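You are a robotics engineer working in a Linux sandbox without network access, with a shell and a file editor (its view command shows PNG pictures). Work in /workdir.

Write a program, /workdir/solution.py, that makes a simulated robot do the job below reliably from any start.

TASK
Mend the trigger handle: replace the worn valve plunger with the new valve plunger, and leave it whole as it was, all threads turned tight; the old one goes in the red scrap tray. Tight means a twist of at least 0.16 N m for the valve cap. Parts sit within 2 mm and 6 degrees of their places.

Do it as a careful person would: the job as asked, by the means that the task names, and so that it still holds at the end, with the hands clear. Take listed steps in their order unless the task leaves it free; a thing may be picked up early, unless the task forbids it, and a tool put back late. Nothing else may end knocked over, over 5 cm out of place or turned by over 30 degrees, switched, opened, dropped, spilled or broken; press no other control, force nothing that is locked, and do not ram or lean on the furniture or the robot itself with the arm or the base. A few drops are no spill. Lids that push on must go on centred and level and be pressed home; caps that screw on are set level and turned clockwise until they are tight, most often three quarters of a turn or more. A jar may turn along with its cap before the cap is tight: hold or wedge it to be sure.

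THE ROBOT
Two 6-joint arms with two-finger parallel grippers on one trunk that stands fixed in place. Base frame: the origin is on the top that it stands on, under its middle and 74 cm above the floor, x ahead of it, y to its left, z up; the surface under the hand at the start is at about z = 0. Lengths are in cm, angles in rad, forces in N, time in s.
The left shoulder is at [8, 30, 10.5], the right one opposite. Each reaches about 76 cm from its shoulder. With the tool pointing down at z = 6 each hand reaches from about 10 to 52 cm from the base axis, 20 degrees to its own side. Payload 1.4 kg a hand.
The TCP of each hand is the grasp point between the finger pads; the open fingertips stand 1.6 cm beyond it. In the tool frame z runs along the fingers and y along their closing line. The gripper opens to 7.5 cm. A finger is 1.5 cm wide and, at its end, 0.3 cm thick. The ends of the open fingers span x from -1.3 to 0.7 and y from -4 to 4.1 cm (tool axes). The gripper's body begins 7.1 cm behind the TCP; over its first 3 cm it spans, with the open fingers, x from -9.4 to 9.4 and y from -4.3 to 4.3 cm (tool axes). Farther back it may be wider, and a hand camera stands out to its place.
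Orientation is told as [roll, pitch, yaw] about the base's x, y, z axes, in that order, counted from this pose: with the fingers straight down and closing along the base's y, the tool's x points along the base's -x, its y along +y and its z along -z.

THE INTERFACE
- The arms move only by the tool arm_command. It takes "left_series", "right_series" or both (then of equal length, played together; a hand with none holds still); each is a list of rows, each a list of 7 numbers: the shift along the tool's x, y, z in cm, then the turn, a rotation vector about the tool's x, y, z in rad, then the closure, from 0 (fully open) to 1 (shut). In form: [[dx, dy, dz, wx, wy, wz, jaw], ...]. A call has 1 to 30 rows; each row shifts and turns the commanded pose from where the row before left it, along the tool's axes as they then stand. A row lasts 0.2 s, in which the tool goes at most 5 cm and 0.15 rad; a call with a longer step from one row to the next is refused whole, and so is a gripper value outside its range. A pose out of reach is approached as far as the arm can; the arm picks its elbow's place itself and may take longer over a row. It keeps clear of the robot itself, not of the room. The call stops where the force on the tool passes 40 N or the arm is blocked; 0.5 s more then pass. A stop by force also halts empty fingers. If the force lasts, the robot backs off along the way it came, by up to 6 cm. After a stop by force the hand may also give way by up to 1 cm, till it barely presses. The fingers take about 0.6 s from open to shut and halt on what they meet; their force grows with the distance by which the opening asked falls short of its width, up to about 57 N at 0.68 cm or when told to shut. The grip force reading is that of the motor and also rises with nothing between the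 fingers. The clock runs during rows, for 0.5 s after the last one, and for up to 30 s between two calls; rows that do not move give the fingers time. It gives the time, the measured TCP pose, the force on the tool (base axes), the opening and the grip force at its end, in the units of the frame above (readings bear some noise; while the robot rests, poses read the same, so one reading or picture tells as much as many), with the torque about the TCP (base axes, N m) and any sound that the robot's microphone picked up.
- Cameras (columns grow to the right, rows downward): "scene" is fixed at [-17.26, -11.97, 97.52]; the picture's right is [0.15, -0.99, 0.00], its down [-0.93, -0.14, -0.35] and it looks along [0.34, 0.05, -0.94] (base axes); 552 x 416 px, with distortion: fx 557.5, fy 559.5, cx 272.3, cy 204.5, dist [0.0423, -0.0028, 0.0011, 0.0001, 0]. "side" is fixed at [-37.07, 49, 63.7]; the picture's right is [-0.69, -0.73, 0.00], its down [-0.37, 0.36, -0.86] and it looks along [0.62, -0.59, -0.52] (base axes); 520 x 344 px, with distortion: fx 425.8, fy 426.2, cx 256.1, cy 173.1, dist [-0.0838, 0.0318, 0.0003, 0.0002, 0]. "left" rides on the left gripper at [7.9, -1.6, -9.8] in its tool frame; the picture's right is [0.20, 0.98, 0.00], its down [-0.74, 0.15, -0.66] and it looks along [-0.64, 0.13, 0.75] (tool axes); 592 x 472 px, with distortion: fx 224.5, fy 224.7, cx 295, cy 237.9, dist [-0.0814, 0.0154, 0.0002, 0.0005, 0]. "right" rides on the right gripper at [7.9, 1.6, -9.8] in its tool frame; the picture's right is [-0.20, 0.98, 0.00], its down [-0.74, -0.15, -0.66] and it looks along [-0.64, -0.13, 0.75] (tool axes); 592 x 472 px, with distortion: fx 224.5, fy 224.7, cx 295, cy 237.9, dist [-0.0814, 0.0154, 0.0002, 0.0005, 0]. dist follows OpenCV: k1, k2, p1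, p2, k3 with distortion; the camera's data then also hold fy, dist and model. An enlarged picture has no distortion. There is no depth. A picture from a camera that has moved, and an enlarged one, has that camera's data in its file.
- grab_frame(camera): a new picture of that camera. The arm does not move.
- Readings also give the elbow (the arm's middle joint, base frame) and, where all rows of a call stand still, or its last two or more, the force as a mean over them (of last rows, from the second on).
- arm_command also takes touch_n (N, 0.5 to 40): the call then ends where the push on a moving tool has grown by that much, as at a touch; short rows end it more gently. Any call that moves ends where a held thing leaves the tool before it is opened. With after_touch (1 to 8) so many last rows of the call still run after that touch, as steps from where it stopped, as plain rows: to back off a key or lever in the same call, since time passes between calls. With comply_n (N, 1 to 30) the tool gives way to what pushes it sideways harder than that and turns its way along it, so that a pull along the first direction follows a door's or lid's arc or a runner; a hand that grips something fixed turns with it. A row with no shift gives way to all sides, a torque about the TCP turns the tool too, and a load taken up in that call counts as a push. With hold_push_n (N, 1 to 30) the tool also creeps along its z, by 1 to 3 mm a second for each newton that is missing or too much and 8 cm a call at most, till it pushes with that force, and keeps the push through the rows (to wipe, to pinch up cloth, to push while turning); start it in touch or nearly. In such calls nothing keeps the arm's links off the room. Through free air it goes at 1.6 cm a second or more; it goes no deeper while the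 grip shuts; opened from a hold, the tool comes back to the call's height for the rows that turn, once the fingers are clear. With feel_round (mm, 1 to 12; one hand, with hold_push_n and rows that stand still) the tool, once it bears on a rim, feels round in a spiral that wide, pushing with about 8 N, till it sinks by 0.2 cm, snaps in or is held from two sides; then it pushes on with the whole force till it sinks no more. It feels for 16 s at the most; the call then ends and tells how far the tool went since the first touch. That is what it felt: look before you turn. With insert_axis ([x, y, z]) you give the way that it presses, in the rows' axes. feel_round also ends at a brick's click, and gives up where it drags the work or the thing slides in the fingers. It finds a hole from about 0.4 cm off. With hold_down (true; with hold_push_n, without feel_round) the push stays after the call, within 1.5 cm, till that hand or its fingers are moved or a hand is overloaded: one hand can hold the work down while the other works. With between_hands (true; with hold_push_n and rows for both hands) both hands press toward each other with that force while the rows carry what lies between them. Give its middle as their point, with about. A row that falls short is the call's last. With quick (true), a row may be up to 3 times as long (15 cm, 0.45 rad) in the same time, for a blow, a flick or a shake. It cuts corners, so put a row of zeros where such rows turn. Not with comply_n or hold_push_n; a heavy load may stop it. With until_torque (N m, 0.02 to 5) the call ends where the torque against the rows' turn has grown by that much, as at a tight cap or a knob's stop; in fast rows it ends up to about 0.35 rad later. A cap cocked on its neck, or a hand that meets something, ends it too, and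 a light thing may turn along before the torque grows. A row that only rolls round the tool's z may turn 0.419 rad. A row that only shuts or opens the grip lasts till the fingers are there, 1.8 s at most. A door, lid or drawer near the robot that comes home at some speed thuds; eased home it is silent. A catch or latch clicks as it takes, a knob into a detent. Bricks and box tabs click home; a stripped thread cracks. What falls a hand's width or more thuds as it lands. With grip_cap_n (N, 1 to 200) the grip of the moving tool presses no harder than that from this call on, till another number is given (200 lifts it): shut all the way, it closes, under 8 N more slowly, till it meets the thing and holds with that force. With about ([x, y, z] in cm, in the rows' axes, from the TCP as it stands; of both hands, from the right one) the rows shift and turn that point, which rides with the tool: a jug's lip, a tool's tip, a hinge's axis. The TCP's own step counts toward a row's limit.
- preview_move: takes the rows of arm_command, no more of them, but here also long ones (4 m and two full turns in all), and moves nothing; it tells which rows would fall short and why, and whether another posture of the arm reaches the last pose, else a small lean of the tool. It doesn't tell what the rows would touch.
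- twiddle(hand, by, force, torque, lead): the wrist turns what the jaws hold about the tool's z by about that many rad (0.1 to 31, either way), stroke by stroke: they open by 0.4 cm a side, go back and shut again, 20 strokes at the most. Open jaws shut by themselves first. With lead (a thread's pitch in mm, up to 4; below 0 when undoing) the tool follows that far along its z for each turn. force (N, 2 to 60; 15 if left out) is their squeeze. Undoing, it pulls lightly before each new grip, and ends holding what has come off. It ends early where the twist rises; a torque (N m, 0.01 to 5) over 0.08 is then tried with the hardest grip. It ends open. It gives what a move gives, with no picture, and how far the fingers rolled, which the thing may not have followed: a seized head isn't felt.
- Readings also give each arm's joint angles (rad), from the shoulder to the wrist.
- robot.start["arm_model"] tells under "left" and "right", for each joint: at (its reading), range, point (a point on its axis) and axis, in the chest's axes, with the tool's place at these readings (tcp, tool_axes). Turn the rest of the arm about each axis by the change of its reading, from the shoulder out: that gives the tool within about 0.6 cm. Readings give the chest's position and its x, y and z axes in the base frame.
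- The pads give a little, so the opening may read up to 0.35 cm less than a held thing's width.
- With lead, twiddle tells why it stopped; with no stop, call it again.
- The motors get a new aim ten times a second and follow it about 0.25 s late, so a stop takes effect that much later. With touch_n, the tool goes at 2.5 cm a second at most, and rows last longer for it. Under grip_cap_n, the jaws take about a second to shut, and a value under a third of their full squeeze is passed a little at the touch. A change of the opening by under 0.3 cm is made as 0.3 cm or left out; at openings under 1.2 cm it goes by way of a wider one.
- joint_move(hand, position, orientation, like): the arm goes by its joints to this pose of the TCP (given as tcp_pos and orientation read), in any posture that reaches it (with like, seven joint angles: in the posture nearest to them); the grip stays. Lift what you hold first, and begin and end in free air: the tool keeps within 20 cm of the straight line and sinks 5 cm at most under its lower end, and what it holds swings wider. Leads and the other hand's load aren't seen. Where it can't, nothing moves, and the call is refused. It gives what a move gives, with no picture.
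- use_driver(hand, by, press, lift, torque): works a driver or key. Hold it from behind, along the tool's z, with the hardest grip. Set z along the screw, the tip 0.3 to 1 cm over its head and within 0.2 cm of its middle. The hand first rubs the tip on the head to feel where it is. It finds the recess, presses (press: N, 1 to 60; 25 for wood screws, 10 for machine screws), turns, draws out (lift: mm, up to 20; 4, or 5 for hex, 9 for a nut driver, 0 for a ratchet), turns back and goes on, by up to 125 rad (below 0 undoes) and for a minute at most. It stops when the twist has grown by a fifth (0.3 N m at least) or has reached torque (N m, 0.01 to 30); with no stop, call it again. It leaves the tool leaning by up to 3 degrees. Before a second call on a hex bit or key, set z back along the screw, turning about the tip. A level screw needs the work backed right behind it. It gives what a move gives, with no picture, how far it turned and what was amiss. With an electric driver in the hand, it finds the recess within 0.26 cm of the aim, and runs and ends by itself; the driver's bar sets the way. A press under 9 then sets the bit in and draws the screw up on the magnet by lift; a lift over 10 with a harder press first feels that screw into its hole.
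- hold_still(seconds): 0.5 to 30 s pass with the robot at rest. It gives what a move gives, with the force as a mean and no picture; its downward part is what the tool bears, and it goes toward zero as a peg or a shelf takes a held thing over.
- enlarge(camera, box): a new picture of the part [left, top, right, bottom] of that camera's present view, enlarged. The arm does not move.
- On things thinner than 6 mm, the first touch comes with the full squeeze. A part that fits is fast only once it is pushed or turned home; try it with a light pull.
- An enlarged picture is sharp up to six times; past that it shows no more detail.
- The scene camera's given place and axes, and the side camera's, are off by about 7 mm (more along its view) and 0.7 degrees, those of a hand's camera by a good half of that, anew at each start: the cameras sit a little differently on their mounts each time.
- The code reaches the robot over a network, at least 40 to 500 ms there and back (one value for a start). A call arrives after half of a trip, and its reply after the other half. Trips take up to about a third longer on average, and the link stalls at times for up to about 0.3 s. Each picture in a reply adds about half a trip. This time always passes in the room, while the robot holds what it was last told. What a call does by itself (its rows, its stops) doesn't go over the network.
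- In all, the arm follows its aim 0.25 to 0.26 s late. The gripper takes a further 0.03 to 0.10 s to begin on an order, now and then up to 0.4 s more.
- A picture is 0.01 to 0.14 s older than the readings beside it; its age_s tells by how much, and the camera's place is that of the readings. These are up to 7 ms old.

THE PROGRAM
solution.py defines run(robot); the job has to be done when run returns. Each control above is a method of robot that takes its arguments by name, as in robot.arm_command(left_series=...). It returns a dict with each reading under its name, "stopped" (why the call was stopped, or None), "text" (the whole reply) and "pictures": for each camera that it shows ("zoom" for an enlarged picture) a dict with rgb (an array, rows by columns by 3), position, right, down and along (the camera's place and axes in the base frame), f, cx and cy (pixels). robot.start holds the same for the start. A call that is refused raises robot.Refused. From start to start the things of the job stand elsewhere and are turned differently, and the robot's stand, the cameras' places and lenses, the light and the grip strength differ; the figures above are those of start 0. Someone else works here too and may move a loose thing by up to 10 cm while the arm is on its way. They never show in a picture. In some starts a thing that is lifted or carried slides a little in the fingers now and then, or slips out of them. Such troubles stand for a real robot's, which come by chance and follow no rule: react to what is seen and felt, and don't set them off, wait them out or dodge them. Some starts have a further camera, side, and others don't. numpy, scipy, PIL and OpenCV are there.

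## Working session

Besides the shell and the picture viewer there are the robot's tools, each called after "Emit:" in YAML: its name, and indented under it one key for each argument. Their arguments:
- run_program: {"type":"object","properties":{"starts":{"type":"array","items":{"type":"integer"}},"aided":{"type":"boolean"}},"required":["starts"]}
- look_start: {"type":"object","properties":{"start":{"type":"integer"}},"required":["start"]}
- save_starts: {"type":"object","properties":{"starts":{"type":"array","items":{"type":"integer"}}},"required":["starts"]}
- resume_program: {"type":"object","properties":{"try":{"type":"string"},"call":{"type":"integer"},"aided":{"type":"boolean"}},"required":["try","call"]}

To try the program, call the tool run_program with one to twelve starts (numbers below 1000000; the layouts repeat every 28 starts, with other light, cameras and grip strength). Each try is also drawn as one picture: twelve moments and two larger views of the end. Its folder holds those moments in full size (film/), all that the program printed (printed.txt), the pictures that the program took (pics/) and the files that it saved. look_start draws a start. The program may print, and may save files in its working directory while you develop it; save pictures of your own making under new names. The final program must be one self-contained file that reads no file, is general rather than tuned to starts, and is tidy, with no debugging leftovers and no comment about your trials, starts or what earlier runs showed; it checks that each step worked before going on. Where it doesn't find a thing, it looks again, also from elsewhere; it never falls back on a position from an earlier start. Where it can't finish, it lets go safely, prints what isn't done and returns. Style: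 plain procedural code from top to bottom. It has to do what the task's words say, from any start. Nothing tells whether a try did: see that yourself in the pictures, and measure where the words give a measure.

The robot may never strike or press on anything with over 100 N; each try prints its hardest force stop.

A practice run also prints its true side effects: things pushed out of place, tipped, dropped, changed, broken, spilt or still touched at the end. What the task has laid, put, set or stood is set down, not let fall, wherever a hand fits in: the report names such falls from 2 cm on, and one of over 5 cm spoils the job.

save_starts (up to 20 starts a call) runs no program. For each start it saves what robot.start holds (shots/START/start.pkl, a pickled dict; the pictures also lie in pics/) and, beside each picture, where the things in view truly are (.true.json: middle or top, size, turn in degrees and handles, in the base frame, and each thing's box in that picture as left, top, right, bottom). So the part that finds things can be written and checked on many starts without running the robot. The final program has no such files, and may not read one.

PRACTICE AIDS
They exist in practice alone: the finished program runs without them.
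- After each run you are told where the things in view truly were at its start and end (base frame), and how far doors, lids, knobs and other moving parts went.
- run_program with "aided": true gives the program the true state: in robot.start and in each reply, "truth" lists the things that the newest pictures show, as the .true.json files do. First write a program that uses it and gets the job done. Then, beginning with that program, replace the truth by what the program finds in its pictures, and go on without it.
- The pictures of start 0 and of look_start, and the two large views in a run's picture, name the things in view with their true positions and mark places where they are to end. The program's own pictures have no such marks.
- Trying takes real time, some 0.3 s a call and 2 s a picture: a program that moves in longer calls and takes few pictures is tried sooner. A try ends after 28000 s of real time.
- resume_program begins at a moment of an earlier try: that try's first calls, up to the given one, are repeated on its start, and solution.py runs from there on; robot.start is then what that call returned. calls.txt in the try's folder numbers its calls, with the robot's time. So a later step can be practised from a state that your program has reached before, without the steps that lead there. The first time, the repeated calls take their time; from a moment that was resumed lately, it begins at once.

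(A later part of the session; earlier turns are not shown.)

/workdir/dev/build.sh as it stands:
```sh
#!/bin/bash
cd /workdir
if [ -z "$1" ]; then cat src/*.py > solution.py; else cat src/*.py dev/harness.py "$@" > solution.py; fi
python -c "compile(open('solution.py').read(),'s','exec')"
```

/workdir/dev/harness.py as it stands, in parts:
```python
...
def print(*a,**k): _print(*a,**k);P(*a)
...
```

Emit:
run_program:
  starts: [2901,2930,2959,2988,3017,3046,3075,3104,3133,3162]
  aided: false

```text
start 2901: the program ran to its end; ended at 581 s after 318 calls; force stops 0; side effects: none; picture: runs/050_start2901/film.png
truly, at the start (base frame, cm): new valve plunger middle [11.7, 3.7, 2.3], turned 92.0 degrees; valve cap middle [14.5, 20.0, 7.6], turned -90.0 degrees; red scrap tray top [17.4, 53.0, 0.4], turned -112.0 degrees; plain trigger housing middle [46.9, -30.9, 2.3], turned -91.0 degrees; returns bench stock tray middle [50.0, -31.0, 2.3], turned -89.0 degrees; plain trigger housing middle [53.1, -30.8, 2.3], turned -86.0 degrees; leaflet middle [46.7, 23.6, 13.3], turned -71.0 degrees; red scrap tray middle [17.4, 53.0, 1.5], turned -112.0 degrees; spares board middle [12.0, -3.5, 0.8], turned -90.0 degrees
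truly, at the end (base frame, cm): new valve plunger middle [14.5, 20.0, 6.3], turned 107.0 degrees; valve spring middle [14.5, 20.0, 7.5], turned -51.0 degrees; valve cap middle [14.5, 20.0, 7.6], turned -58.0 degrees; worn valve plunger middle [18.0, 52.0, 2.7], turned 12.0 degrees; red scrap tray top [17.4, 53.0, 0.4], turned -112.0 degrees; plain trigger housing middle [46.9, -30.9, 2.3], turned -91.0 degrees; returns bench stock tray middle [50.0, -31.0, 2.3], turned -89.0 degrees; plain trigger housing middle [53.1, -30.8, 2.3], turned -86.0 degrees; spares board middle [12.0, -3.5, 0.8], turned -90.0 degrees; leaflet middle [46.7, 23.6, 13.3], turned -71.0 degrees; red scrap tray middle [17.4, 53.0, 1.5], turned -112.0 degrees

start 2930: the program ran to its end; ended at 567 s after 339 calls; force stops 0; side effects: none; picture: runs/050_start2930/film.png
truly, at the start (base frame, cm): new valve plunger middle [52.1, 31.3, 2.3], turned -6.0 degrees; valve cap middle [39.2, 24.4, 7.6], turned 45.0 degrees; red scrap tray top [38.4, 4.0, 0.4], turned 59.0 degrees; spares board middle [57.6, 39.2, 0.8], turned 45.0 degrees; leaflet middle [27.3, 52.6, 13.3], turned 30.0 degrees; red scrap tray middle [38.4, 4.0, 1.5], turned 59.0 degrees
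truly, at the end (base frame, cm): new valve plunger middle [39.2, 24.4, 6.3], turned -17.0 degrees; valve spring middle [39.2, 24.4, 7.5], turned 40.0 degrees; valve cap middle [39.2, 24.4, 7.6], turned 65.0 degrees; worn valve plunger middle [38.0, 4.7, 2.7], turned 17.0 degrees; red scrap tray top [38.4, 4.0, 0.4], turned 59.0 degrees; red scrap tray middle [38.4, 4.0, 1.5], turned 59.0 degrees; spares board middle [57.6, 39.2, 0.8], turned 45.0 degrees; leaflet middle [27.3, 52.6, 13.3], turned 30.0 degrees

start 2959: the program ran to its end; ended at 682 s after 309 calls; force stops 0; side effects: none; picture: runs/050_start2959/film.png
truly, at the start (base frame, cm): new valve plunger middle [20.9, -18.3, 2.3], turned 101.0 degrees; valve cap middle [14.5, -20.0, 7.6], turned -90.0 degrees; red scrap tray top [12.1, 11.7, 0.4], turned -96.0 degrees; leaflet middle [40.5, -27.3, 13.3], turned -71.0 degrees; spares board middle [12.0, -43.5, 0.8], turned -90.0 degrees; red scrap tray middle [12.1, 11.7, 1.5], turned -96.0 degrees
truly, at the end (base frame, cm): new valve plunger middle [14.5, -20.0, 6.3], turned 45.0 degrees; valve spring middle [14.5, -20.0, 7.5], turned -79.0 degrees; valve cap middle [14.5, -20.0, 7.6], turned -59.0 degrees; worn valve plunger middle [11.4, 9.2, 2.7], turned -114.0 degrees; red scrap tray top [12.1, 11.7, 0.4], turned -96.0 degrees; leaflet middle [40.5, -27.3, 13.3], turned -71.0 degrees; spares board middle [12.0, -43.5, 0.8], turned -90.0 degrees; red scrap tray middle [12.1, 11.7, 1.5], turned -96.0 degrees

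start 2988: the program ran to its end; ended at 540 s after 303 calls; force stops 0; side effects: none; picture: runs/050_start2988/film.png
truly, at the start (base frame, cm): new valve plunger middle [22.2, -1.0, 2.3], turned 24.0 degrees; valve cap middle [14.5, 20.0, 7.6], turned -90.0 degrees; red scrap tray top [16.7, 48.6, 0.4], turned -62.0 degrees; plain trigger housing middle [46.9, -30.9, 2.3], turned -91.0 degrees; leaflet middle [40.2, 21.2, 13.3], turned -103.0 degrees; returns bench stock tray middle [50.0, -31.0, 2.3], turned -89.0 degrees; plain trigger housing middle [53.1, -30.8, 2.3], turned -86.0 degrees; red scrap tray middle [16.7, 48.6, 1.5], turned -62.0 degrees; spares board middle [12.0, -3.5, 0.8], turned -90.0 degrees
truly, at the end (base frame, cm): new valve plunger middle [14.5, 20.0, 6.3], turned 46.0 degrees; valve spring middle [14.5, 20.0, 7.5], turned -107.0 degrees; valve cap middle [14.5, 20.0, 7.6], turned -42.0 degrees; worn valve plunger middle [17.7, 49.9, 2.7], turned 8.0 degrees; red scrap tray top [16.7, 48.6, 0.4], turned -62.0 degrees; plain trigger housing middle [46.9, -30.9, 2.3], turned -91.0 degrees; returns bench stock tray middle [50.0, -31.0, 2.3], turned -89.0 degrees; plain trigger housing middle [53.1, -30.8, 2.3], turned -86.0 degrees; leaflet middle [40.2, 21.2, 13.3], turned -103.0 degrees; spares board middle [12.0, -3.5, 0.8], turned -90.0 degrees; red scrap tray middle [16.7, 48.6, 1.5], turned -62.0 degrees

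start 3017: the program ran to its end; ended at 596 s after 338 calls; force stops 0; side effects: none; picture: runs/050_start3017/film.png
truly, at the start (base frame, cm): new valve plunger middle [22.9, -57.6, 2.3], turned 10.0 degrees; valve cap middle [14.5, -20.0, 7.6], turned -90.0 degrees; red scrap tray top [14.6, 6.8, 0.4], turned -92.0 degrees; leaflet middle [45.6, -26.6, 13.3], turned -94.0 degrees; spares board middle [12.0, -43.5, 0.8], turned -90.0 degrees; red scrap tray middle [14.6, 6.8, 1.5], turned -92.0 degrees
truly, at the end (base frame, cm): new valve plunger middle [14.5, -20.0, 6.3], turned 102.0 degrees; valve spring middle [14.5, -20.0, 7.5], turned -76.0 degrees; valve cap middle [14.5, -20.0, 7.6], turned -54.0 degrees; worn valve plunger middle [14.4, 7.2, 2.7], turned -72.0 degrees; red scrap tray top [14.6, 6.8, 0.4], turned -92.0 degrees; spares board middle [12.0, -43.5, 0.8], turned -90.0 degrees; red scrap tray middle [14.6, 6.8, 1.5], turned -92.0 degrees; leaflet middle [45.6, -26.6, 13.3], turned -94.0 degrees

start 3046: the program ran to its end; ended at 555 s after 320 calls; force stops 0; side effects: none; picture: runs/050_start3046/film.png
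truly, at the start (base frame, cm): new valve plunger middle [22.1, 18.3, 2.3], turned 93.0 degrees; valve cap middle [14.5, 20.0, 7.6], turned -90.0 degrees; red scrap tray top [10.9, 48.0, 0.4], turned -99.0 degrees; leaflet middle [40.4, 25.1, 13.3], turned -90.0 degrees; plain trigger housing middle [46.9, -30.9, 2.3], turned -91.0 degrees; returns bench stock tray middle [50.0, -31.0, 2.3], turned -89.0 degrees; plain trigger housing middle [53.1, -30.8, 2.3], turned -86.0 degrees; red scrap tray middle [10.9, 48.0, 1.5], turned -99.0 degrees; spares board middle [12.0, -3.5, 0.8], turned -90.0 degrees
truly, at the end (base frame, cm): new valve plunger middle [14.5, 20.0, 6.3], turned 111.0 degrees; valve spring middle [14.5, 20.0, 7.5], turned -89.0 degrees; valve cap middle [14.5, 20.0, 7.6], turned -42.0 degrees; worn valve plunger middle [12.3, 48.5, 2.7], turned 18.0 degrees; red scrap tray top [10.9, 48.0, 0.4], turned -99.0 degrees; plain trigger housing middle [46.9, -30.9, 2.3], turned -91.0 degrees; returns bench stock tray middle [50.0, -31.0, 2.3], turned -89.0 degrees; plain trigger housing middle [53.1, -30.8, 2.3], turned -86.0 degrees; leaflet middle [40.4, 25.1, 13.3], turned -90.0 degrees; spares board middle [12.0, -3.5, 0.8], turned -90.0 degrees; red scrap tray middle [10.9, 48.0, 1.5], turned -99.0 degrees

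start 3075: the program ran to its end; ended at 601 s after 306 calls; force stops 0; side effects: none; picture: runs/050_start3075/film.png
truly, at the start (base frame, cm): new valve plunger middle [21.0, 1.4, 2.3], turned -43.0 degrees; valve cap middle [14.5, 20.0, 7.6], turned -90.0 degrees; red scrap tray top [7.1, 52.2, 0.4], turned -128.0 degrees; plain trigger housing middle [46.9, -30.9, 2.3], turned -91.0 degrees; returns bench stock tray middle [50.0, -31.0, 2.3], turned -89.0 degrees; plain trigger housing middle [53.1, -30.8, 2.3], turned -86.0 degrees; leaflet middle [46.0, 8.2, 13.3], turned -82.0 degrees; red scrap tray middle [7.1, 52.2, 1.5], turned -128.0 degrees; spares board middle [12.0, -3.5, 0.8], turned -90.0 degrees
truly, at the end (base frame, cm): new valve plunger middle [14.5, 20.0, 6.3], turned -22.0 degrees; valve spring middle [14.4, 20.0, 7.5], turned -91.0 degrees; valve cap middle [14.5, 20.0, 7.6], turned -39.0 degrees; worn valve plunger middle [6.7, 52.4, 2.7], turned 42.0 degrees; red scrap tray top [7.1, 52.2, 0.4], turned -128.0 degrees; plain trigger housing middle [46.9, -30.9, 2.3], turned -91.0 degrees; returns bench stock tray middle [50.0, -31.0, 2.3], turned -89.0 degrees; plain trigger housing middle [53.1, -30.8, 2.3], turned -86.0 degrees; spares board middle [12.0, -3.5, 0.8], turned -90.0 degrees; leaflet middle [46.0, 8.2, 13.3], turned -82.0 degrees; red scrap tray middle [7.1, 52.2, 1.5], turned -128.0 degrees

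start 3104: the program ran to its end; ended at 571 s after 301 calls; force stops 0; side effects: none; picture: runs/050_start3104/film.png
truly, at the start (base frame, cm): new valve plunger middle [21.6, -38.9, 2.3], turned 171.0 degrees; valve cap middle [14.5, -20.0, 7.6], turned -90.0 degrees; red scrap tray top [12.6, 12.6, 0.4], turned -124.0 degrees; spares board middle [12.0, -43.5, 0.8], turned -90.0 degrees; leaflet middle [37.3, -30.6, 13.3], turned -82.0 degrees; red scrap tray middle [12.6, 12.6, 1.5], turned -124.0 degrees; returns bench stock tray middle [50.0, -71.0, 2.3], turned -89.0 degrees
truly, at the end (base frame, cm): new valve plunger middle [14.5, -20.0, 6.3], turned -112.0 degrees; valve spring middle [14.5, -20.0, 7.5], turned -92.0 degrees; valve cap middle [14.5, -20.0, 7.6], turned 100.0 degrees; worn valve plunger middle [13.5, 11.2, 2.7], turned -116.0 degrees; red scrap tray top [12.6, 12.6, 0.4], turned -124.0 degrees; leaflet middle [37.3, -30.6, 13.3], turned -82.0 degrees; spares board middle [12.0, -43.5, 0.8], turned -90.0 degrees; red scrap tray middle [12.6, 12.6, 1.5], turned -124.0 degrees

start 3133: the program ran to its end; ended at 601 s after 309 calls; force stops 0; side effects: none; picture: runs/050_start3133/film.png
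truly, at the start (base frame, cm): new valve plunger middle [20.9, 22.3, 2.3], turned 41.0 degrees; valve cap middle [14.5, 20.0, 7.6], turned -90.0 degrees; red scrap tray top [12.7, 49.5, 0.4], turned -115.0 degrees; plain trigger housing middle [46.9, -30.9, 2.3], turned -91.0 degrees; leaflet middle [41.3, 24.0, 13.3], turned -103.0 degrees; returns bench stock tray middle [50.0, -31.0, 2.3], turned -89.0 degrees; plain trigger housing middle [53.1, -30.8, 2.3], turned -86.0 degrees; red scrap tray middle [12.7, 49.5, 1.5], turned -115.0 degrees; spares board middle [12.0, -3.5, 0.8], turned -90.0 degrees
truly, at the end (base frame, cm): new valve plunger middle [14.5, 20.0, 6.3], turned 55.0 degrees; valve spring middle [14.5, 20.1, 7.5], turned -90.0 degrees; valve cap middle [14.5, 20.0, 7.6], turned -64.0 degrees; worn valve plunger middle [12.3, 49.2, 2.7], turned 28.0 degrees; red scrap tray top [12.7, 49.5, 0.4], turned -115.0 degrees; plain trigger housing middle [46.9, -30.9, 2.3], turned -91.0 degrees; returns bench stock tray middle [50.0, -31.0, 2.3], turned -89.0 degrees; plain trigger housing middle [53.1, -30.8, 2.3], turned -86.0 degrees; leaflet middle [41.3, 24.0, 13.3], turned -103.0 degrees; spares board middle [12.0, -3.5, 0.8], turned -90.0 degrees; red scrap tray middle [12.7, 49.5, 1.5], turned -115.0 degrees

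start 3162: the program ran to its end; ended at 590 s after 310 calls; force stops 0; side effects: none; picture: runs/050_start3162/film.png
truly, at the start (base frame, cm): new valve plunger middle [10.3, -15.0, 2.3], turned -49.0 degrees; valve cap middle [14.5, 20.0, 7.6], turned -90.0 degrees; red scrap tray top [21.9, 51.1, 0.4], turned -111.0 degrees; plain trigger housing middle [46.9, -30.9, 2.3], turned -91.0 degrees; returns bench stock tray middle [50.0, -31.0, 2.3], turned -89.0 degrees; plain trigger housing middle [53.1, -30.8, 2.3], turned -86.0 degrees; red scrap tray middle [21.9, 51.1, 1.5], turned -111.0 degrees; leaflet middle [36.4, 8.6, 13.3], turned -92.0 degrees; spares board middle [12.0, -3.5, 0.8], turned -90.0 degrees
truly, at the end (base frame, cm): new valve plunger middle [14.5, 20.0, 6.3], turned 90.0 degrees; valve spring middle [14.4, 20.1, 7.5], turned -78.0 degrees; valve cap middle [14.5, 20.0, 7.6], turned -53.0 degrees; worn valve plunger middle [21.4, 52.5, 2.7], turned 26.0 degrees; red scrap tray top [21.9, 51.1, 0.4], turned -111.0 degrees; plain trigger housing middle [46.9, -30.9, 2.3], turned -91.0 degrees; returns bench stock tray middle [50.0, -31.0, 2.3], turned -89.0 degrees; plain trigger housing middle [53.1, -30.8, 2.3], turned -86.0 degrees; leaflet middle [36.4, 8.5, 13.3], turned -92.0 degrees; spares board middle [12.0, -3.5, 0.8], turned -90.0 degrees; red scrap tray middle [21.9, 51.1, 1.5], turned -111.0 degrees
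Picking up again: the worn plunger slipped out of the fingers.
```

```bash
cd /workdir && md5sum solution.py && cat src/*.py | md5sum && ls runs/050_start3104 && cat runs/050_start3104/printed.txt; tail -n 45 runs/050_start3104/calls.txt | cut -c1-260; cat src/h_cap.py
```

```text
9520c5a50363cd3b50b9381c9b144ad7  solution.py
9520c5a50363cd3b50b9381c9b144ad7  -
calls.txt
film
film.png
pics
printed.txt
solution.py
257 488.2 s arm_command
258 489.8 s arm_command
259 491.1 s arm_command
260 496.9 s arm_command
261 498.7 s arm_command
262 500.5 s arm_command
263 502.2 s arm_command
264 503.8 s arm_command
265 505.4 s arm_command
266 507.1 s arm_command
267 508.7 s arm_command
268 509.9 s arm_command
269 515.8 s arm_command
270 517.6 s arm_command
271 519.4 s arm_command
272 521.0 s arm_command
273 522.6 s arm_command
274 524.3 s arm_command
275 525.9 s arm_command
276 527.6 s arm_command
277 528.8 s arm_command
278 534.7 s arm_command
279 535.7 s arm_command
280 537.5 s arm_command
281 539.4 s arm_command
282 541.0 s arm_command
283 542.6 s arm_command
284 544.2 s arm_command
285 545.9 s arm_command
286 547.5 s arm_command
287 548.7 s arm_command
288 554.5 s arm_command
289 556.2 s arm_command
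290 558.0 s arm_command
291 559.3 s arm_command
292 560.1 s arm_command
293 561.0 s arm_command
294 562.2 s arm_command
295 563.0 s arm_command
296 563.8 s arm_command
297 564.9 s arm_command
298 566.1 s arm_command
299 568.1 s arm_command
300 569.1 s arm_command
301 571.1 s arm_command


# ---------------------------------------------------------------- turning the cap

PITCH = 0.2 / (2 * np.pi)       # how far the cap rises for each rad
TIGHT = 0.25                    # the twist in N m, beyond all friction, at which the cap counts as tight
TIGHT_SEAT = 6.0                # the height of the cap's foot when it is screwed home
CAP_HOLD = hold_of(PARTS["cap"].grip, 0)


def on_cap(job, foot, roll):
    """The tool's pose on the cap, whose foot is at a height."""
    spot = job.valve + foot * UP
    return frame(spot, turn([0, 0, bearing(job.arm, spot) + roll])) @ inverse(CAP_HOLD)


def stroke_range(job):
    """The longest run of rolls through which the hand is free to turn the cap."""
    rolls, best, run_of = np.linspace(-1.5, 1.5, 21), [], []
    postures = [reach(job.arm, on_cap(job, TIGHT_SEAT, roll)) for roll in rolls]
    rooms = [-np.inf if posture is None else crowding(job, posture, ignore=["valve"], gap=5)[1][0]
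             for posture in postures]
    for roll, room in zip(rolls, rooms):
        run_of = run_of + [roll] if room > np.clip(max(rooms) - 0.9, -1, 0.3) else []
        best = max(best, run_of, key=len)
    if len(best) < 5:
        raise Unfinished("the hand has no room to turn the cap")
    return best[0], best[-1]


def roll_round(job, foot, start, end, lead=0.0, **options):
    """Roll the tool round the valve's axis, rising with the thread if it has a lead."""
    postures = [job.arm.angles]
    for roll in np.linspace(start, end, 2 + int(abs(end - start) / 0.13))[1:]:
        postures.append(leaned(job.arm, on_cap(job, foot + lead * (roll - start), roll), postures[-1]))
        if postures[-1] is None:
            raise Unfinished("the wrist cannot follow the cap round")
    return follow(job, postures[1:], not lead, **options)


def grip_cap(job, foot, roll, force):
    """Shut the fingers on the cap on the valve; False, with the fingers open again, if they do not find it."""
    for _ in range(2):
        settle(job, on_cap(job, foot, roll), 0.12, 3)
        set_jaw(job, 0, force)
        if abs(job.arm.gap - PARTS["cap"].width) < 0.35:
            return True
        set_jaw(job, 5)
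    rise(job, valve_top(job) + 1)
    return False


def come_to_cap(job, foot, roll):
    set_jaw(job, 5)
    hover(job, on_cap(job, foot, roll), 2.8)
    straight(job, on_cap(job, foot, roll))


def unscrew(job):
    """Turn the cap back, stroke by stroke, till a light pull lifts it; False if it is not on the valve."""
    arm, (first, last), cap = job.arm, stroke_range(job), PARTS["cap"]
    turned, foot = 0.0, TIGHT_SEAT
    come_to_cap(job, foot, first)
    while turned < 45:
        if not grip_cap(job, foot, first, 45 if turned == 0 else cap.force):
            return False
        roll_round(job, foot, first, last, PITCH)
        turned += last - first
        foot = min(TIGHT_SEAT + PITCH * turned, cap.seat)
        relax(job)
        arm.held, arm.hold, before = "cap", CAP_HOLD, tool_now(arm)
        straight(job, over(arm, before, 1.0), free=False)
        if tool_now(arm)[2, 3] - before[2, 3] > 0.6:
            job.stack.remove("cap")
            for height in (2.0, lift_of(job, "cap")):
                straight(job, over(arm, before, height), 0.4)
            check_hold(job)
            rise(job, cap.seat + lift_of(job, "cap"))
            return True
        straight(job, on_cap(job, foot, last), free=False)
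        arm.held = None
        set_jaw(job, 4.8)
        roll_round(job, foot, last, first)
    raise Unfinished("the cap did not come off")


def twist_now(job, notable):
    """The twist on the tool about the upright; a notable one is read several times."""
    twists = [job.arm.torque[2]]
    while twists[0] > notable and len(twists) < 3:
        send(job, [])
        twists.append(job.arm.torque[2])
    return np.mean(twists)


def screw_down(job):
    """Turn the cap clockwise till it takes clearly more twist than while it ran freely; False if that is too soon."""
    arm, (last, first), seat = job.arm, stroke_range(job), PARTS["cap"].seat
    turned, foot, twists = 0.0, seat, [0.12]
    come_to_cap(job, foot, first)
    while turned < 32 and grip_cap(job, foot, first, 32 if turned < 16 else 45):
        roll = first
        while roll > last + 0.1 and arm.gap > 2:
            nearly_home = foot < TIGHT_SEAT + 0.025 or twists[-1] > np.median(twists) + 0.08
            step = min(0.15 if nearly_home else 0.5, roll - last)
            roll_round(job, foot - 0.1, roll, roll - step, PITCH)
            roll, turned = roll - step, turned + step
            foot = max(seat - PITCH * turned, TIGHT_SEAT)
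            twists.append(twist_now(job, np.median(twists) + 0.15))
            if twists[-1] > np.median(twists) + TIGHT:
                let_go(job, 3.5)
                return foot < TIGHT_SEAT + 0.25
        set_jaw(job, 4.8)
        roll_round(job, foot, roll, first)
    rise(job, valve_top(job) + 1)
    return False
```

```bash
cd /workdir && cat src/i_run.py; cat dev/tw.sh; tail -n 30 runs/050_start3133/calls.txt | cut -c1-200
```

```text
# ---------------------------------------------------------------- the job

def make_job(robot):
    start = robot.start
    return SimpleNamespace(robot=robot, arm=make_arm(start, "right"), other=make_arm(start, "left"), places={},
                           stack=["worn plunger", "spring", "cap"], shift=np.eye(4), views=[], bare=False,
                           cameras=[name for name in ("scene", "side") if name in start["pictures"]])


def get_ready(job):
    survey(job)
    calibrate(job)
    search(job, "new plunger")
    if "tray" not in job.places:
        find_tray(job)


def pick_up(job, name, lost):
    """Take a part from the valve or the bench; one that was lost from sight is looked for first."""
    if name in job.stack:
        if unscrew(job) if name == "cap" else take_from_valve(job, name):
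            return
        job.stack.remove(name)
        lost = True
    if lost:
        find(job, name)
    take_from_bench(job, name)


def after_slip(job, name):
    """Take the empty fingers clear. A part that fell near the valve is first felt for in it."""
    spot = tool_now(job.arm)[:3, 3] * [1, 1, 0]
    near_valve = np.linalg.norm(spot - job.valve) < 10
    if near_valve and name not in job.stack:
        job.stack.append(name)
    if not near_valve:
        job.places[name] = frame(spot)
    set_jaw(job, PARTS[name].width + 2.2)
    rise(job, valve_top(job) + 1 if near_valve else CARRY)


def move(job, name, put_down):
    """Pick a part up and put it down as told, again and again till that has worked."""
    for attempt in range(6):
        try:
            pick_up(job, name, lost=attempt > 0)
            if put_down(job, name):
                return
        except Slipped as trouble:
            print(f"Picking up again: {trouble}.")
            after_slip(job, name)
            if put_down is scrap and name not in job.stack and in_tray(job):
                del job.places[name]
                return
    raise Unfinished(f"the {name} could not be brought to its place")


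def close_valve(job):
    """Set the cap on and screw it tight; one that jams early or does not take is set on anew."""
    for _ in range(3):
        move(job, "cap", insert)
        if screw_down(job):
            return
    raise Unfinished("the cap did not go down its thread")


def withdraw(job):
    """Set down whatever is still held, and take the open hand clear."""
    arm = job.arm
    try:
        if arm.held:
            park(job, arm.held)
    except Unfinished:
        if arm.held:
            lower(job, tool_now(arm), 0, -tool_now(arm)[2, 3])
    arm.held = None
    set_jaw(job, max(arm.gap, 5))
    rise(job, 14)


def run(robot):
    job, undone, troubles = make_job(robot), [], (Unfinished, robot.Refused, np.linalg.LinAlgError)
    steps = [("find the handle, the new plunger and the tray", get_ready),
             ("take the cap off", move, "cap", park),
             ("take the spring out", move, "spring", park),
             ("put the worn plunger in the scrap tray", move, "worn plunger", scrap),
             ("put the new plunger in", move, "new plunger", insert),
             ("put the spring back", move, "spring", insert),
             ("screw the cap on tight", close_valve)]
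    for count, (task, step, *details) in enumerate(steps):
        try:
            step(job, *details)
        except troubles as trouble:
            print(f"Could not {task}: {trouble}.")
            undone.append(task)
            # The handle can still be made whole when only the worn plunger has gone astray.
            if scrap not in details or job.stack or job.arm.held:
                undone += [later[0] for later in steps[count + 1:]]
                break
    try:
        withdraw(job)
    except troubles as trouble:
        print(f"Could not take the hand clear: {trouble}.")
    if undone:
        print(f"Not done: {'; '.join(undone)}.")
for d in runs/$1_*; do echo -n "${d#runs/} "; grep twist_now $d/trace.txt | awk '{print $(NF)}' | awk '{a[NR]=$1} END{n=NR; printf "n=%d last:", n; for(i=n-5;i<=n;i++) printf " %s",a[i]; s=0; for(i=1;i<=n-5;i++) s+=a[i]; if(n>5) printf " mean %.2f", s/(n-5); print ""}'; done
280 549.0 s arm_command
281 550.8 s arm_command
282 552.5 s arm_command
283 553.8 s arm_command
284 559.8 s arm_command
285 561.7 s arm_command
286 563.7 s arm_command
287 565.4 s arm_command
288 567.2 s arm_command
289 568.9 s arm_command
290 570.6 s arm_command
291 572.4 s arm_command
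292 573.7 s arm_command
293 579.6 s arm_command
294 580.7 s arm_command
295 581.8 s arm_command
296 583.5 s arm_command
297 585.3 s arm_command
298 586.6 s arm_command
299 587.9 s arm_command
300 588.8 s arm_command
301 589.7 s arm_command
302 591.1 s arm_command
303 592.0 s arm_command
304 593.0 s arm_command
305 594.1 s arm_command
306 595.8 s arm_command
307 597.9 s arm_command
308 599.0 s arm_command
309 601.2 s arm_command
```

```bash
cd /workdir && cp solution.py dev/solution_run050.py && sed -n 215,262p runs/050_start3104/calls.txt | tr '\n' ';' && cat > solution.py <<'EOF'
import numpy as np
def show(tag, r):
    cap = [t for t in r.get("truth", []) if "cap" in str(t.get("name", t))] if isinstance(r.get("truth"), list) else r.get("truth")
    print(tag, "torque", r["right_torque"], "force", r["right_wrist_force"], "gap", r["right_finger_gap"], "ori", r["right_orientation"], "pos", r["right_tcp_pos"], str(cap)[:200])
def run(robot):
    show("start", robot.start)
    for i in range(2):
        show("still", robot.arm_command(right_series=[[0,0,0,0,0,0,1]]))
    for i in range(8):
        r = robot.arm_command(right_series=[[0,0,0,0,0,0.1,1]])
        show("roll", r)
        if r["right_torque"][2] > 0.9: break
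EOF
```

```text
215 417.3 s arm_command;216 418.3 s arm_command;217 419.3 s arm_command;218 420.4 s arm_command;219 421.4 s arm_command;220 422.4 s arm_command;221 423.4 s arm_command;222 424.5 s arm_command;223 425.5 s arm_command;224 426.5 s arm_command;225 427.5 s arm_command;226 428.6 s arm_command;227 429.6 s arm_command;228 430.6 s arm_command;229 431.9 s arm_command;230 433.7 s arm_command;231 434.7 s arm_command;232 438.1 s arm_command;233 439.9 s arm_command;234 441.7 s arm_command;235 443.8 s arm_command;236 445.4 s arm_command;237 447.0 s arm_command;238 448.7 s arm_command;239 450.3 s arm_command;240 451.9 s arm_command;241 453.1 s arm_command;242 459.1 s arm_command;243 460.9 s arm_command;244 462.8 s arm_command;245 464.4 s arm_command;246 466.0 s arm_command;247 467.6 s arm_command;248 469.3 s arm_command;249 470.9 s arm_command;250 472.1 s arm_command;251 477.9 s arm_command;252 479.8 s arm_command;253 481.7 s arm_command;254 483.3 s arm_command;255 485.0 s arm_command;256 486.6 s arm_command;257 488.2 s arm_command;258 489.8 s arm_command;259 491.1 s arm_command;260 496.9 s arm_command;261 498.7 s arm_command;262 500.5 s arm_command;
```

Emit:
resume_program:
  try: "050_start3104"
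  call: 296
  aided: true

```text
start 3104: the program ran to its end; ended at 572 s after 10 calls; force stops 0; side effects: th cap is still touched; picture: runs/051_start3104/film.png
truly, at the start (base frame, cm): new valve plunger middle [21.6, -38.9, 2.3], turned 171.0 degrees; valve cap middle [14.5, -20.0, 7.6], turned -90.0 degrees; red scrap tray top [12.6, 12.6, 0.4], turned -124.0 degrees; spares board middle [12.0, -43.5, 0.8], turned -90.0 degrees; leaflet middle [37.3, -30.6, 13.3], turned -82.0 degrees; red scrap tray middle [12.6, 12.6, 1.5], turned -124.0 degrees; returns bench stock tray middle [50.0, -71.0, 2.3], turned -89.0 degrees
truly, at the end (base frame, cm): new valve plunger middle [14.5, -20.0, 6.3], turned -112.0 degrees; valve cap middle [14.5, -20.0, 7.6], turned 95.0 degrees; worn valve plunger middle [13.5, 11.2, 2.7], turned -116.0 degrees; red scrap tray top [12.6, 12.6, 0.4], turned -124.0 degrees; leaflet middle [37.3, -30.6, 13.3], turned -82.0 degrees; spares board middle [12.0, -43.5, 0.8], turned -90.0 degrees; red scrap tray middle [12.6, 12.6, 1.5], turned -124.0 degrees
: 0, 'foot_top_z': [6.0, 9.2]}]
still torque [0.18, -0.33, 0.35] force [-5.9, -2.3, -4.9] gap 2.87 ori [0.056, -0.009, 1.505] pos [14.46, -20.56, 8.79] [{'name': 'valve cap', 'centre': [14.5, -20.0, 7.6], 'size': [3.0, 3.0, 3.2], 'yaw': 100.0, 'tilt': 0, 'foot_top_z': [6.0, 9.2]}]
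still torque [0.12, -0.42, 0.38] force [-6.0, -1.5, -4.5] gap 2.87 ori [0.056, -0.009, 1.505] pos [14.46, -20.56, 8.79] [{'name': 'valve cap', 'centre': [14.5, -20.0, 7.6], 'size': [3.0, 3.0, 3.2], 'yaw': 100.0, 'tilt': 0, 'foot_top_z': [6.0, 9.2]}]
roll torque [-0.18, -0.29, 0.4] force [-6.4, -1.6, -4.0] gap 2.87 ori [0.058, -0.005, 1.422] pos [14.46, -20.54, 8.8] [{'name': 'valve cap', 'centre': [14.5, -20.0, 7.6], 'size': [3.0, 3.0, 3.2], 'yaw': 95.0, 'tilt': 0, 'foot_top_z': [6.0, 9.2]}]
roll torque [0.07, -0.04, 0.75] force [-4.5, -1.8, -3.2] gap 2.87 ori [0.058, 0.002, 1.361] pos [14.48, -20.45, 8.82] [{'name': 'valve cap', 'centre': [14.5, -20.0, 7.6], 'size': [3.0, 3.0, 3.2], 'yaw': 95.0, 'tilt': 0, 'foot_top_z': [6.0, 9.2]}]
roll torque [0.02, 0.05, 0.56] force [-4.7, -1.8, -3.2] gap 2.9 ori [0.056, 0.005, 1.241] pos [14.45, -20.56, 8.81] [{'name': 'valve cap', 'centre': [14.5, -20.0, 7.6], 'size': [3.0, 3.0, 3.2], 'yaw': 95.0, 'tilt': 0, 'foot_top_z': [6.0, 9.2]}]
roll torque [-0.11, -0.21, 0.42] force [-6.1, -0.6, -3.3] gap 2.9 ori [0.061, 0.014, 1.128] pos [14.45, -20.54, 8.83] [{'name': 'valve cap', 'centre': [14.5, -20.0, 7.6], 'size': [3.0, 3.0, 3.2], 'yaw': 95.0, 'tilt': 0, 'foot_top_z': [6.0, 9.2]}]
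roll torque [-0.06, -0.17, 0.55] force [-5.9, -0.4, -2.9] gap 2.9 ori [0.059, 0.016, 1.044] pos [14.47, -20.44, 8.84] [{'name': 'valve cap', 'centre': [14.5, -20.0, 7.6], 'size': [3.0, 3.0, 3.2], 'yaw': 95.0, 'tilt': 0, 'foot_top_z': [6.0, 9.2]}]
roll torque [0.03, -0.34, 0.73] force [-5.8, -0.6, -4.2] gap 2.9 ori [0.059, 0.018, 0.96] pos [14.49, -20.42, 8.85] [{'name': 'valve cap', 'centre': [14.5, -20.0, 7.6], 'size': [3.0, 3.0, 3.2], 'yaw': 95.0, 'tilt': 0, 'foot_top_z': [6.0, 9.2]}]
roll torque [-0.05, -0.22, 0.49] force [-4.0, 0.3, -3.0] gap 2.9 ori [0.059, 0.023, 0.848] pos [14.47, -20.42, 8.87] [{'name': 'valve cap', 'centre': [14.5, -20.0, 7.6], 'size': [3.0, 3.0, 3.2], 'yaw': 95.0, 'tilt': 0, 'foot_top_z': [6.0, 9.2]}]
roll torque [-0.11, -0.12, 0.32] force [-3.8, 1.8, -0.3] gap 2.9 ori [0.054, 0.028, 0.731] pos [14.5, -20.34, 8.9] [{'name': 'valve cap', 'centre': [14.5, -20.0, 7.6], 'size': [3.0, 3.0, 3.2], 'yaw': 95.0, 'tilt': 0, 'foot_top_z': [6.0, 9.2]}]
```

```bash
cd /workdir && cat > solution.py <<'EOF'
import numpy as np
def cap_yaw(r):
    return [t["yaw"] for t in r.get("truth", []) if t["name"] == "valve cap"]
def run(robot):
    for i in range(26):
        r = robot.arm_command(right_series=[[0,0,0,0,0,0.03,1]]) if i else robot.start
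        tw = [r["right_torque"][2]] + [robot.arm_command(right_series=[[0,0,0,0,0,0,1]])["right_torque"][2] for _ in range(3)]
        print(i, "tool %.1f" % np.degrees(r["right_orientation"][2]), "cap", cap_yaw(r), "twist %.2f sd %.2f" % (np.mean(tw), np.std(tw)), "grip", r["right_gripper_force"], r.get("sound", ""))
    print(r["text"][:900])
EOF
```

```text
(no output)
```

Emit:
resume_program:
  try: "050_start3104"
  call: 289
  aided: true

```text
start 3104: the program ran to its end; ended at 642 s after 103 calls; force stops 0; side effects: th cap is still touched; picture: runs/052_start3104/film.png
truly, at the start (base frame, cm): new valve plunger middle [21.6, -38.9, 2.3], turned 171.0 degrees; valve cap middle [14.5, -20.0, 7.6], turned -90.0 degrees; red scrap tray top [12.6, 12.6, 0.4], turned -124.0 degrees; spares board middle [12.0, -43.5, 0.8], turned -90.0 degrees; leaflet middle [37.3, -30.6, 13.3], turned -82.0 degrees; red scrap tray middle [12.6, 12.6, 1.5], turned -124.0 degrees; returns bench stock tray middle [50.0, -71.0, 2.3], turned -89.0 degrees
truly, at the end (base frame, cm): new valve plunger middle [14.5, -20.0, 6.3], turned -112.0 degrees; valve cap middle [14.5, -20.0, 7.6], turned 106.0 degrees; worn valve plunger middle [13.5, 11.2, 2.7], turned -116.0 degrees; red scrap tray top [12.6, 12.6, 0.4], turned -124.0 degrees; leaflet middle [37.3, -30.6, 13.3], turned -82.0 degrees; spares board middle [12.0, -43.5, 0.8], turned -90.0 degrees; red scrap tray middle [12.6, 12.6, 1.5], turned -124.0 degrees
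0 tool 131.8 cap [144.0] twist -0.07 sd 0.03 grip 40.3 
1 tool 131.6 cap [144.0] twist 0.07 sd 0.02 grip 40.4 
2 tool 130.9 cap [144.0] twist 0.12 sd 0.02 grip 40.0 
3 tool 129.7 cap [143.0] twist 0.13 sd 0.01 grip 39.8 
4 tool 128.0 cap [141.0] twist 0.10 sd 0.01 grip 39.8 
5 tool 126.3 cap [140.0] twist 0.10 sd 0.02 grip 40.2 
6 tool 124.5 cap [138.0] twist 0.11 sd 0.02 grip 40.5 
7 tool 122.5 cap [136.0] twist 0.09 sd 0.02 grip 41.3 
8 tool 121.4 cap [135.0] twist 0.11 sd 0.01 grip 40.3 
9 tool 119.6 cap [133.0] twist 0.11 sd 0.01 grip 40.3 
10 tool 117.4 cap [131.0] twist 0.09 sd 0.00 grip 39.9 
11 tool 116.2 cap [130.0] twist 0.10 sd 0.02 grip 40.4 
12 tool 114.0 cap [128.0] twist 0.11 sd 0.01 grip 40.6 
13 tool 112.1 cap [126.0] twist 0.11 sd 0.02 grip 40.5 
14 tool 110.4 cap [124.0] twist 0.11 sd 0.02 grip 40.6 
15 tool 108.8 cap [123.0] twist 0.13 sd 0.01 grip 40.2 
16 tool 107.4 cap [121.0] twist 0.14 sd 0.01 grip 39.4 
17 tool 105.7 cap [119.0] twist 0.16 sd 0.02 grip 40.2 
18 tool 103.9 cap [118.0] twist 0.18 sd 0.01 grip 40.6 
19 tool 102.1 cap [116.0] twist 0.20 sd 0.01 grip 40.3 
20 tool 100.8 cap [115.0] twist 0.22 sd 0.03 grip 39.8 
21 tool 99.0 cap [113.0] twist 0.27 sd 0.01 grip 40.1 
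22 tool 97.6 cap [111.0] twist 0.27 sd 0.01 grip 40.2 
23 tool 95.9 cap [110.0] twist 0.29 sd 0.01 grip 40.5 
24 tool 94.4 cap [108.0] twist 0.32 sd 0.01 grip 40.0 
25 tool 93.0 cap [107.0] twist 0.30 sd 0.01 grip 39.9 
clock: 639.5
left_tcp_pos: [39.7, 29.4, 11.61]
left_orientation: [-0.01, 0.012, 0.007]
left_wrist_force: [0.0, -0.7, -0.1]
left_torque: [-0.01, -0.01, 0.04]
left_finger_gap: 7.49
left_gripper_force: 0.1
left_joint angles: [0.01, 0.438, 0.0, 1.326, 1.389, 1.56, 0.017]
left_elbow: [19.2, 29.9, 34.4]
right_tcp_pos: [14.47, -20.7, 8.69]
right_orientation: [0.04, -0.01, 1.623]
right_wrist_force: [-2.0, 1.0, 3.8]
right_torque: [-0.2, 0.3, 0.31]
right_finger_gap: 2.87
right_gripper_force: 39.9
right_joint angles: [0.988, -0.422, 0.0, 2.306, 1.274, 1.532, -0.637]
right_elbow: [1.11, -37.4, 34.6]
right joints allow a turn about the tool's z of: [2.967, -1.396]
chest position: [-0.0, 0.01, 10.51]
chest axes: [[1.0, 0.0, 0.0], [0.0, 1.0, -0.0001], [0.0, 0.0001, 1.0]]
```

```bash
cd /workdir && dev/build.sh && md5sum solution.py runs/050_start3104/solution.py && python -c "print([(n, n%28) for n in range(3191, 3191+29*20, 29)])"
```

```text
9520c5a50363cd3b50b9381c9b144ad7  solution.py
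9520c5a50363cd3b50b9381c9b144ad7  runs/050_start3104/solution.py
[(3191, 27), (3220, 0), (3249, 1), (3278, 2), (3307, 3), (3336, 4), (3365, 5), (3394, 6), (3423, 7), (3452, 8), (3481, 9), (3510, 10), (3539, 11), (3568, 12), (3597, 13), (3626, 14), (3655, 15), (3684, 16), (3713, 17), (3742, 18)]
```

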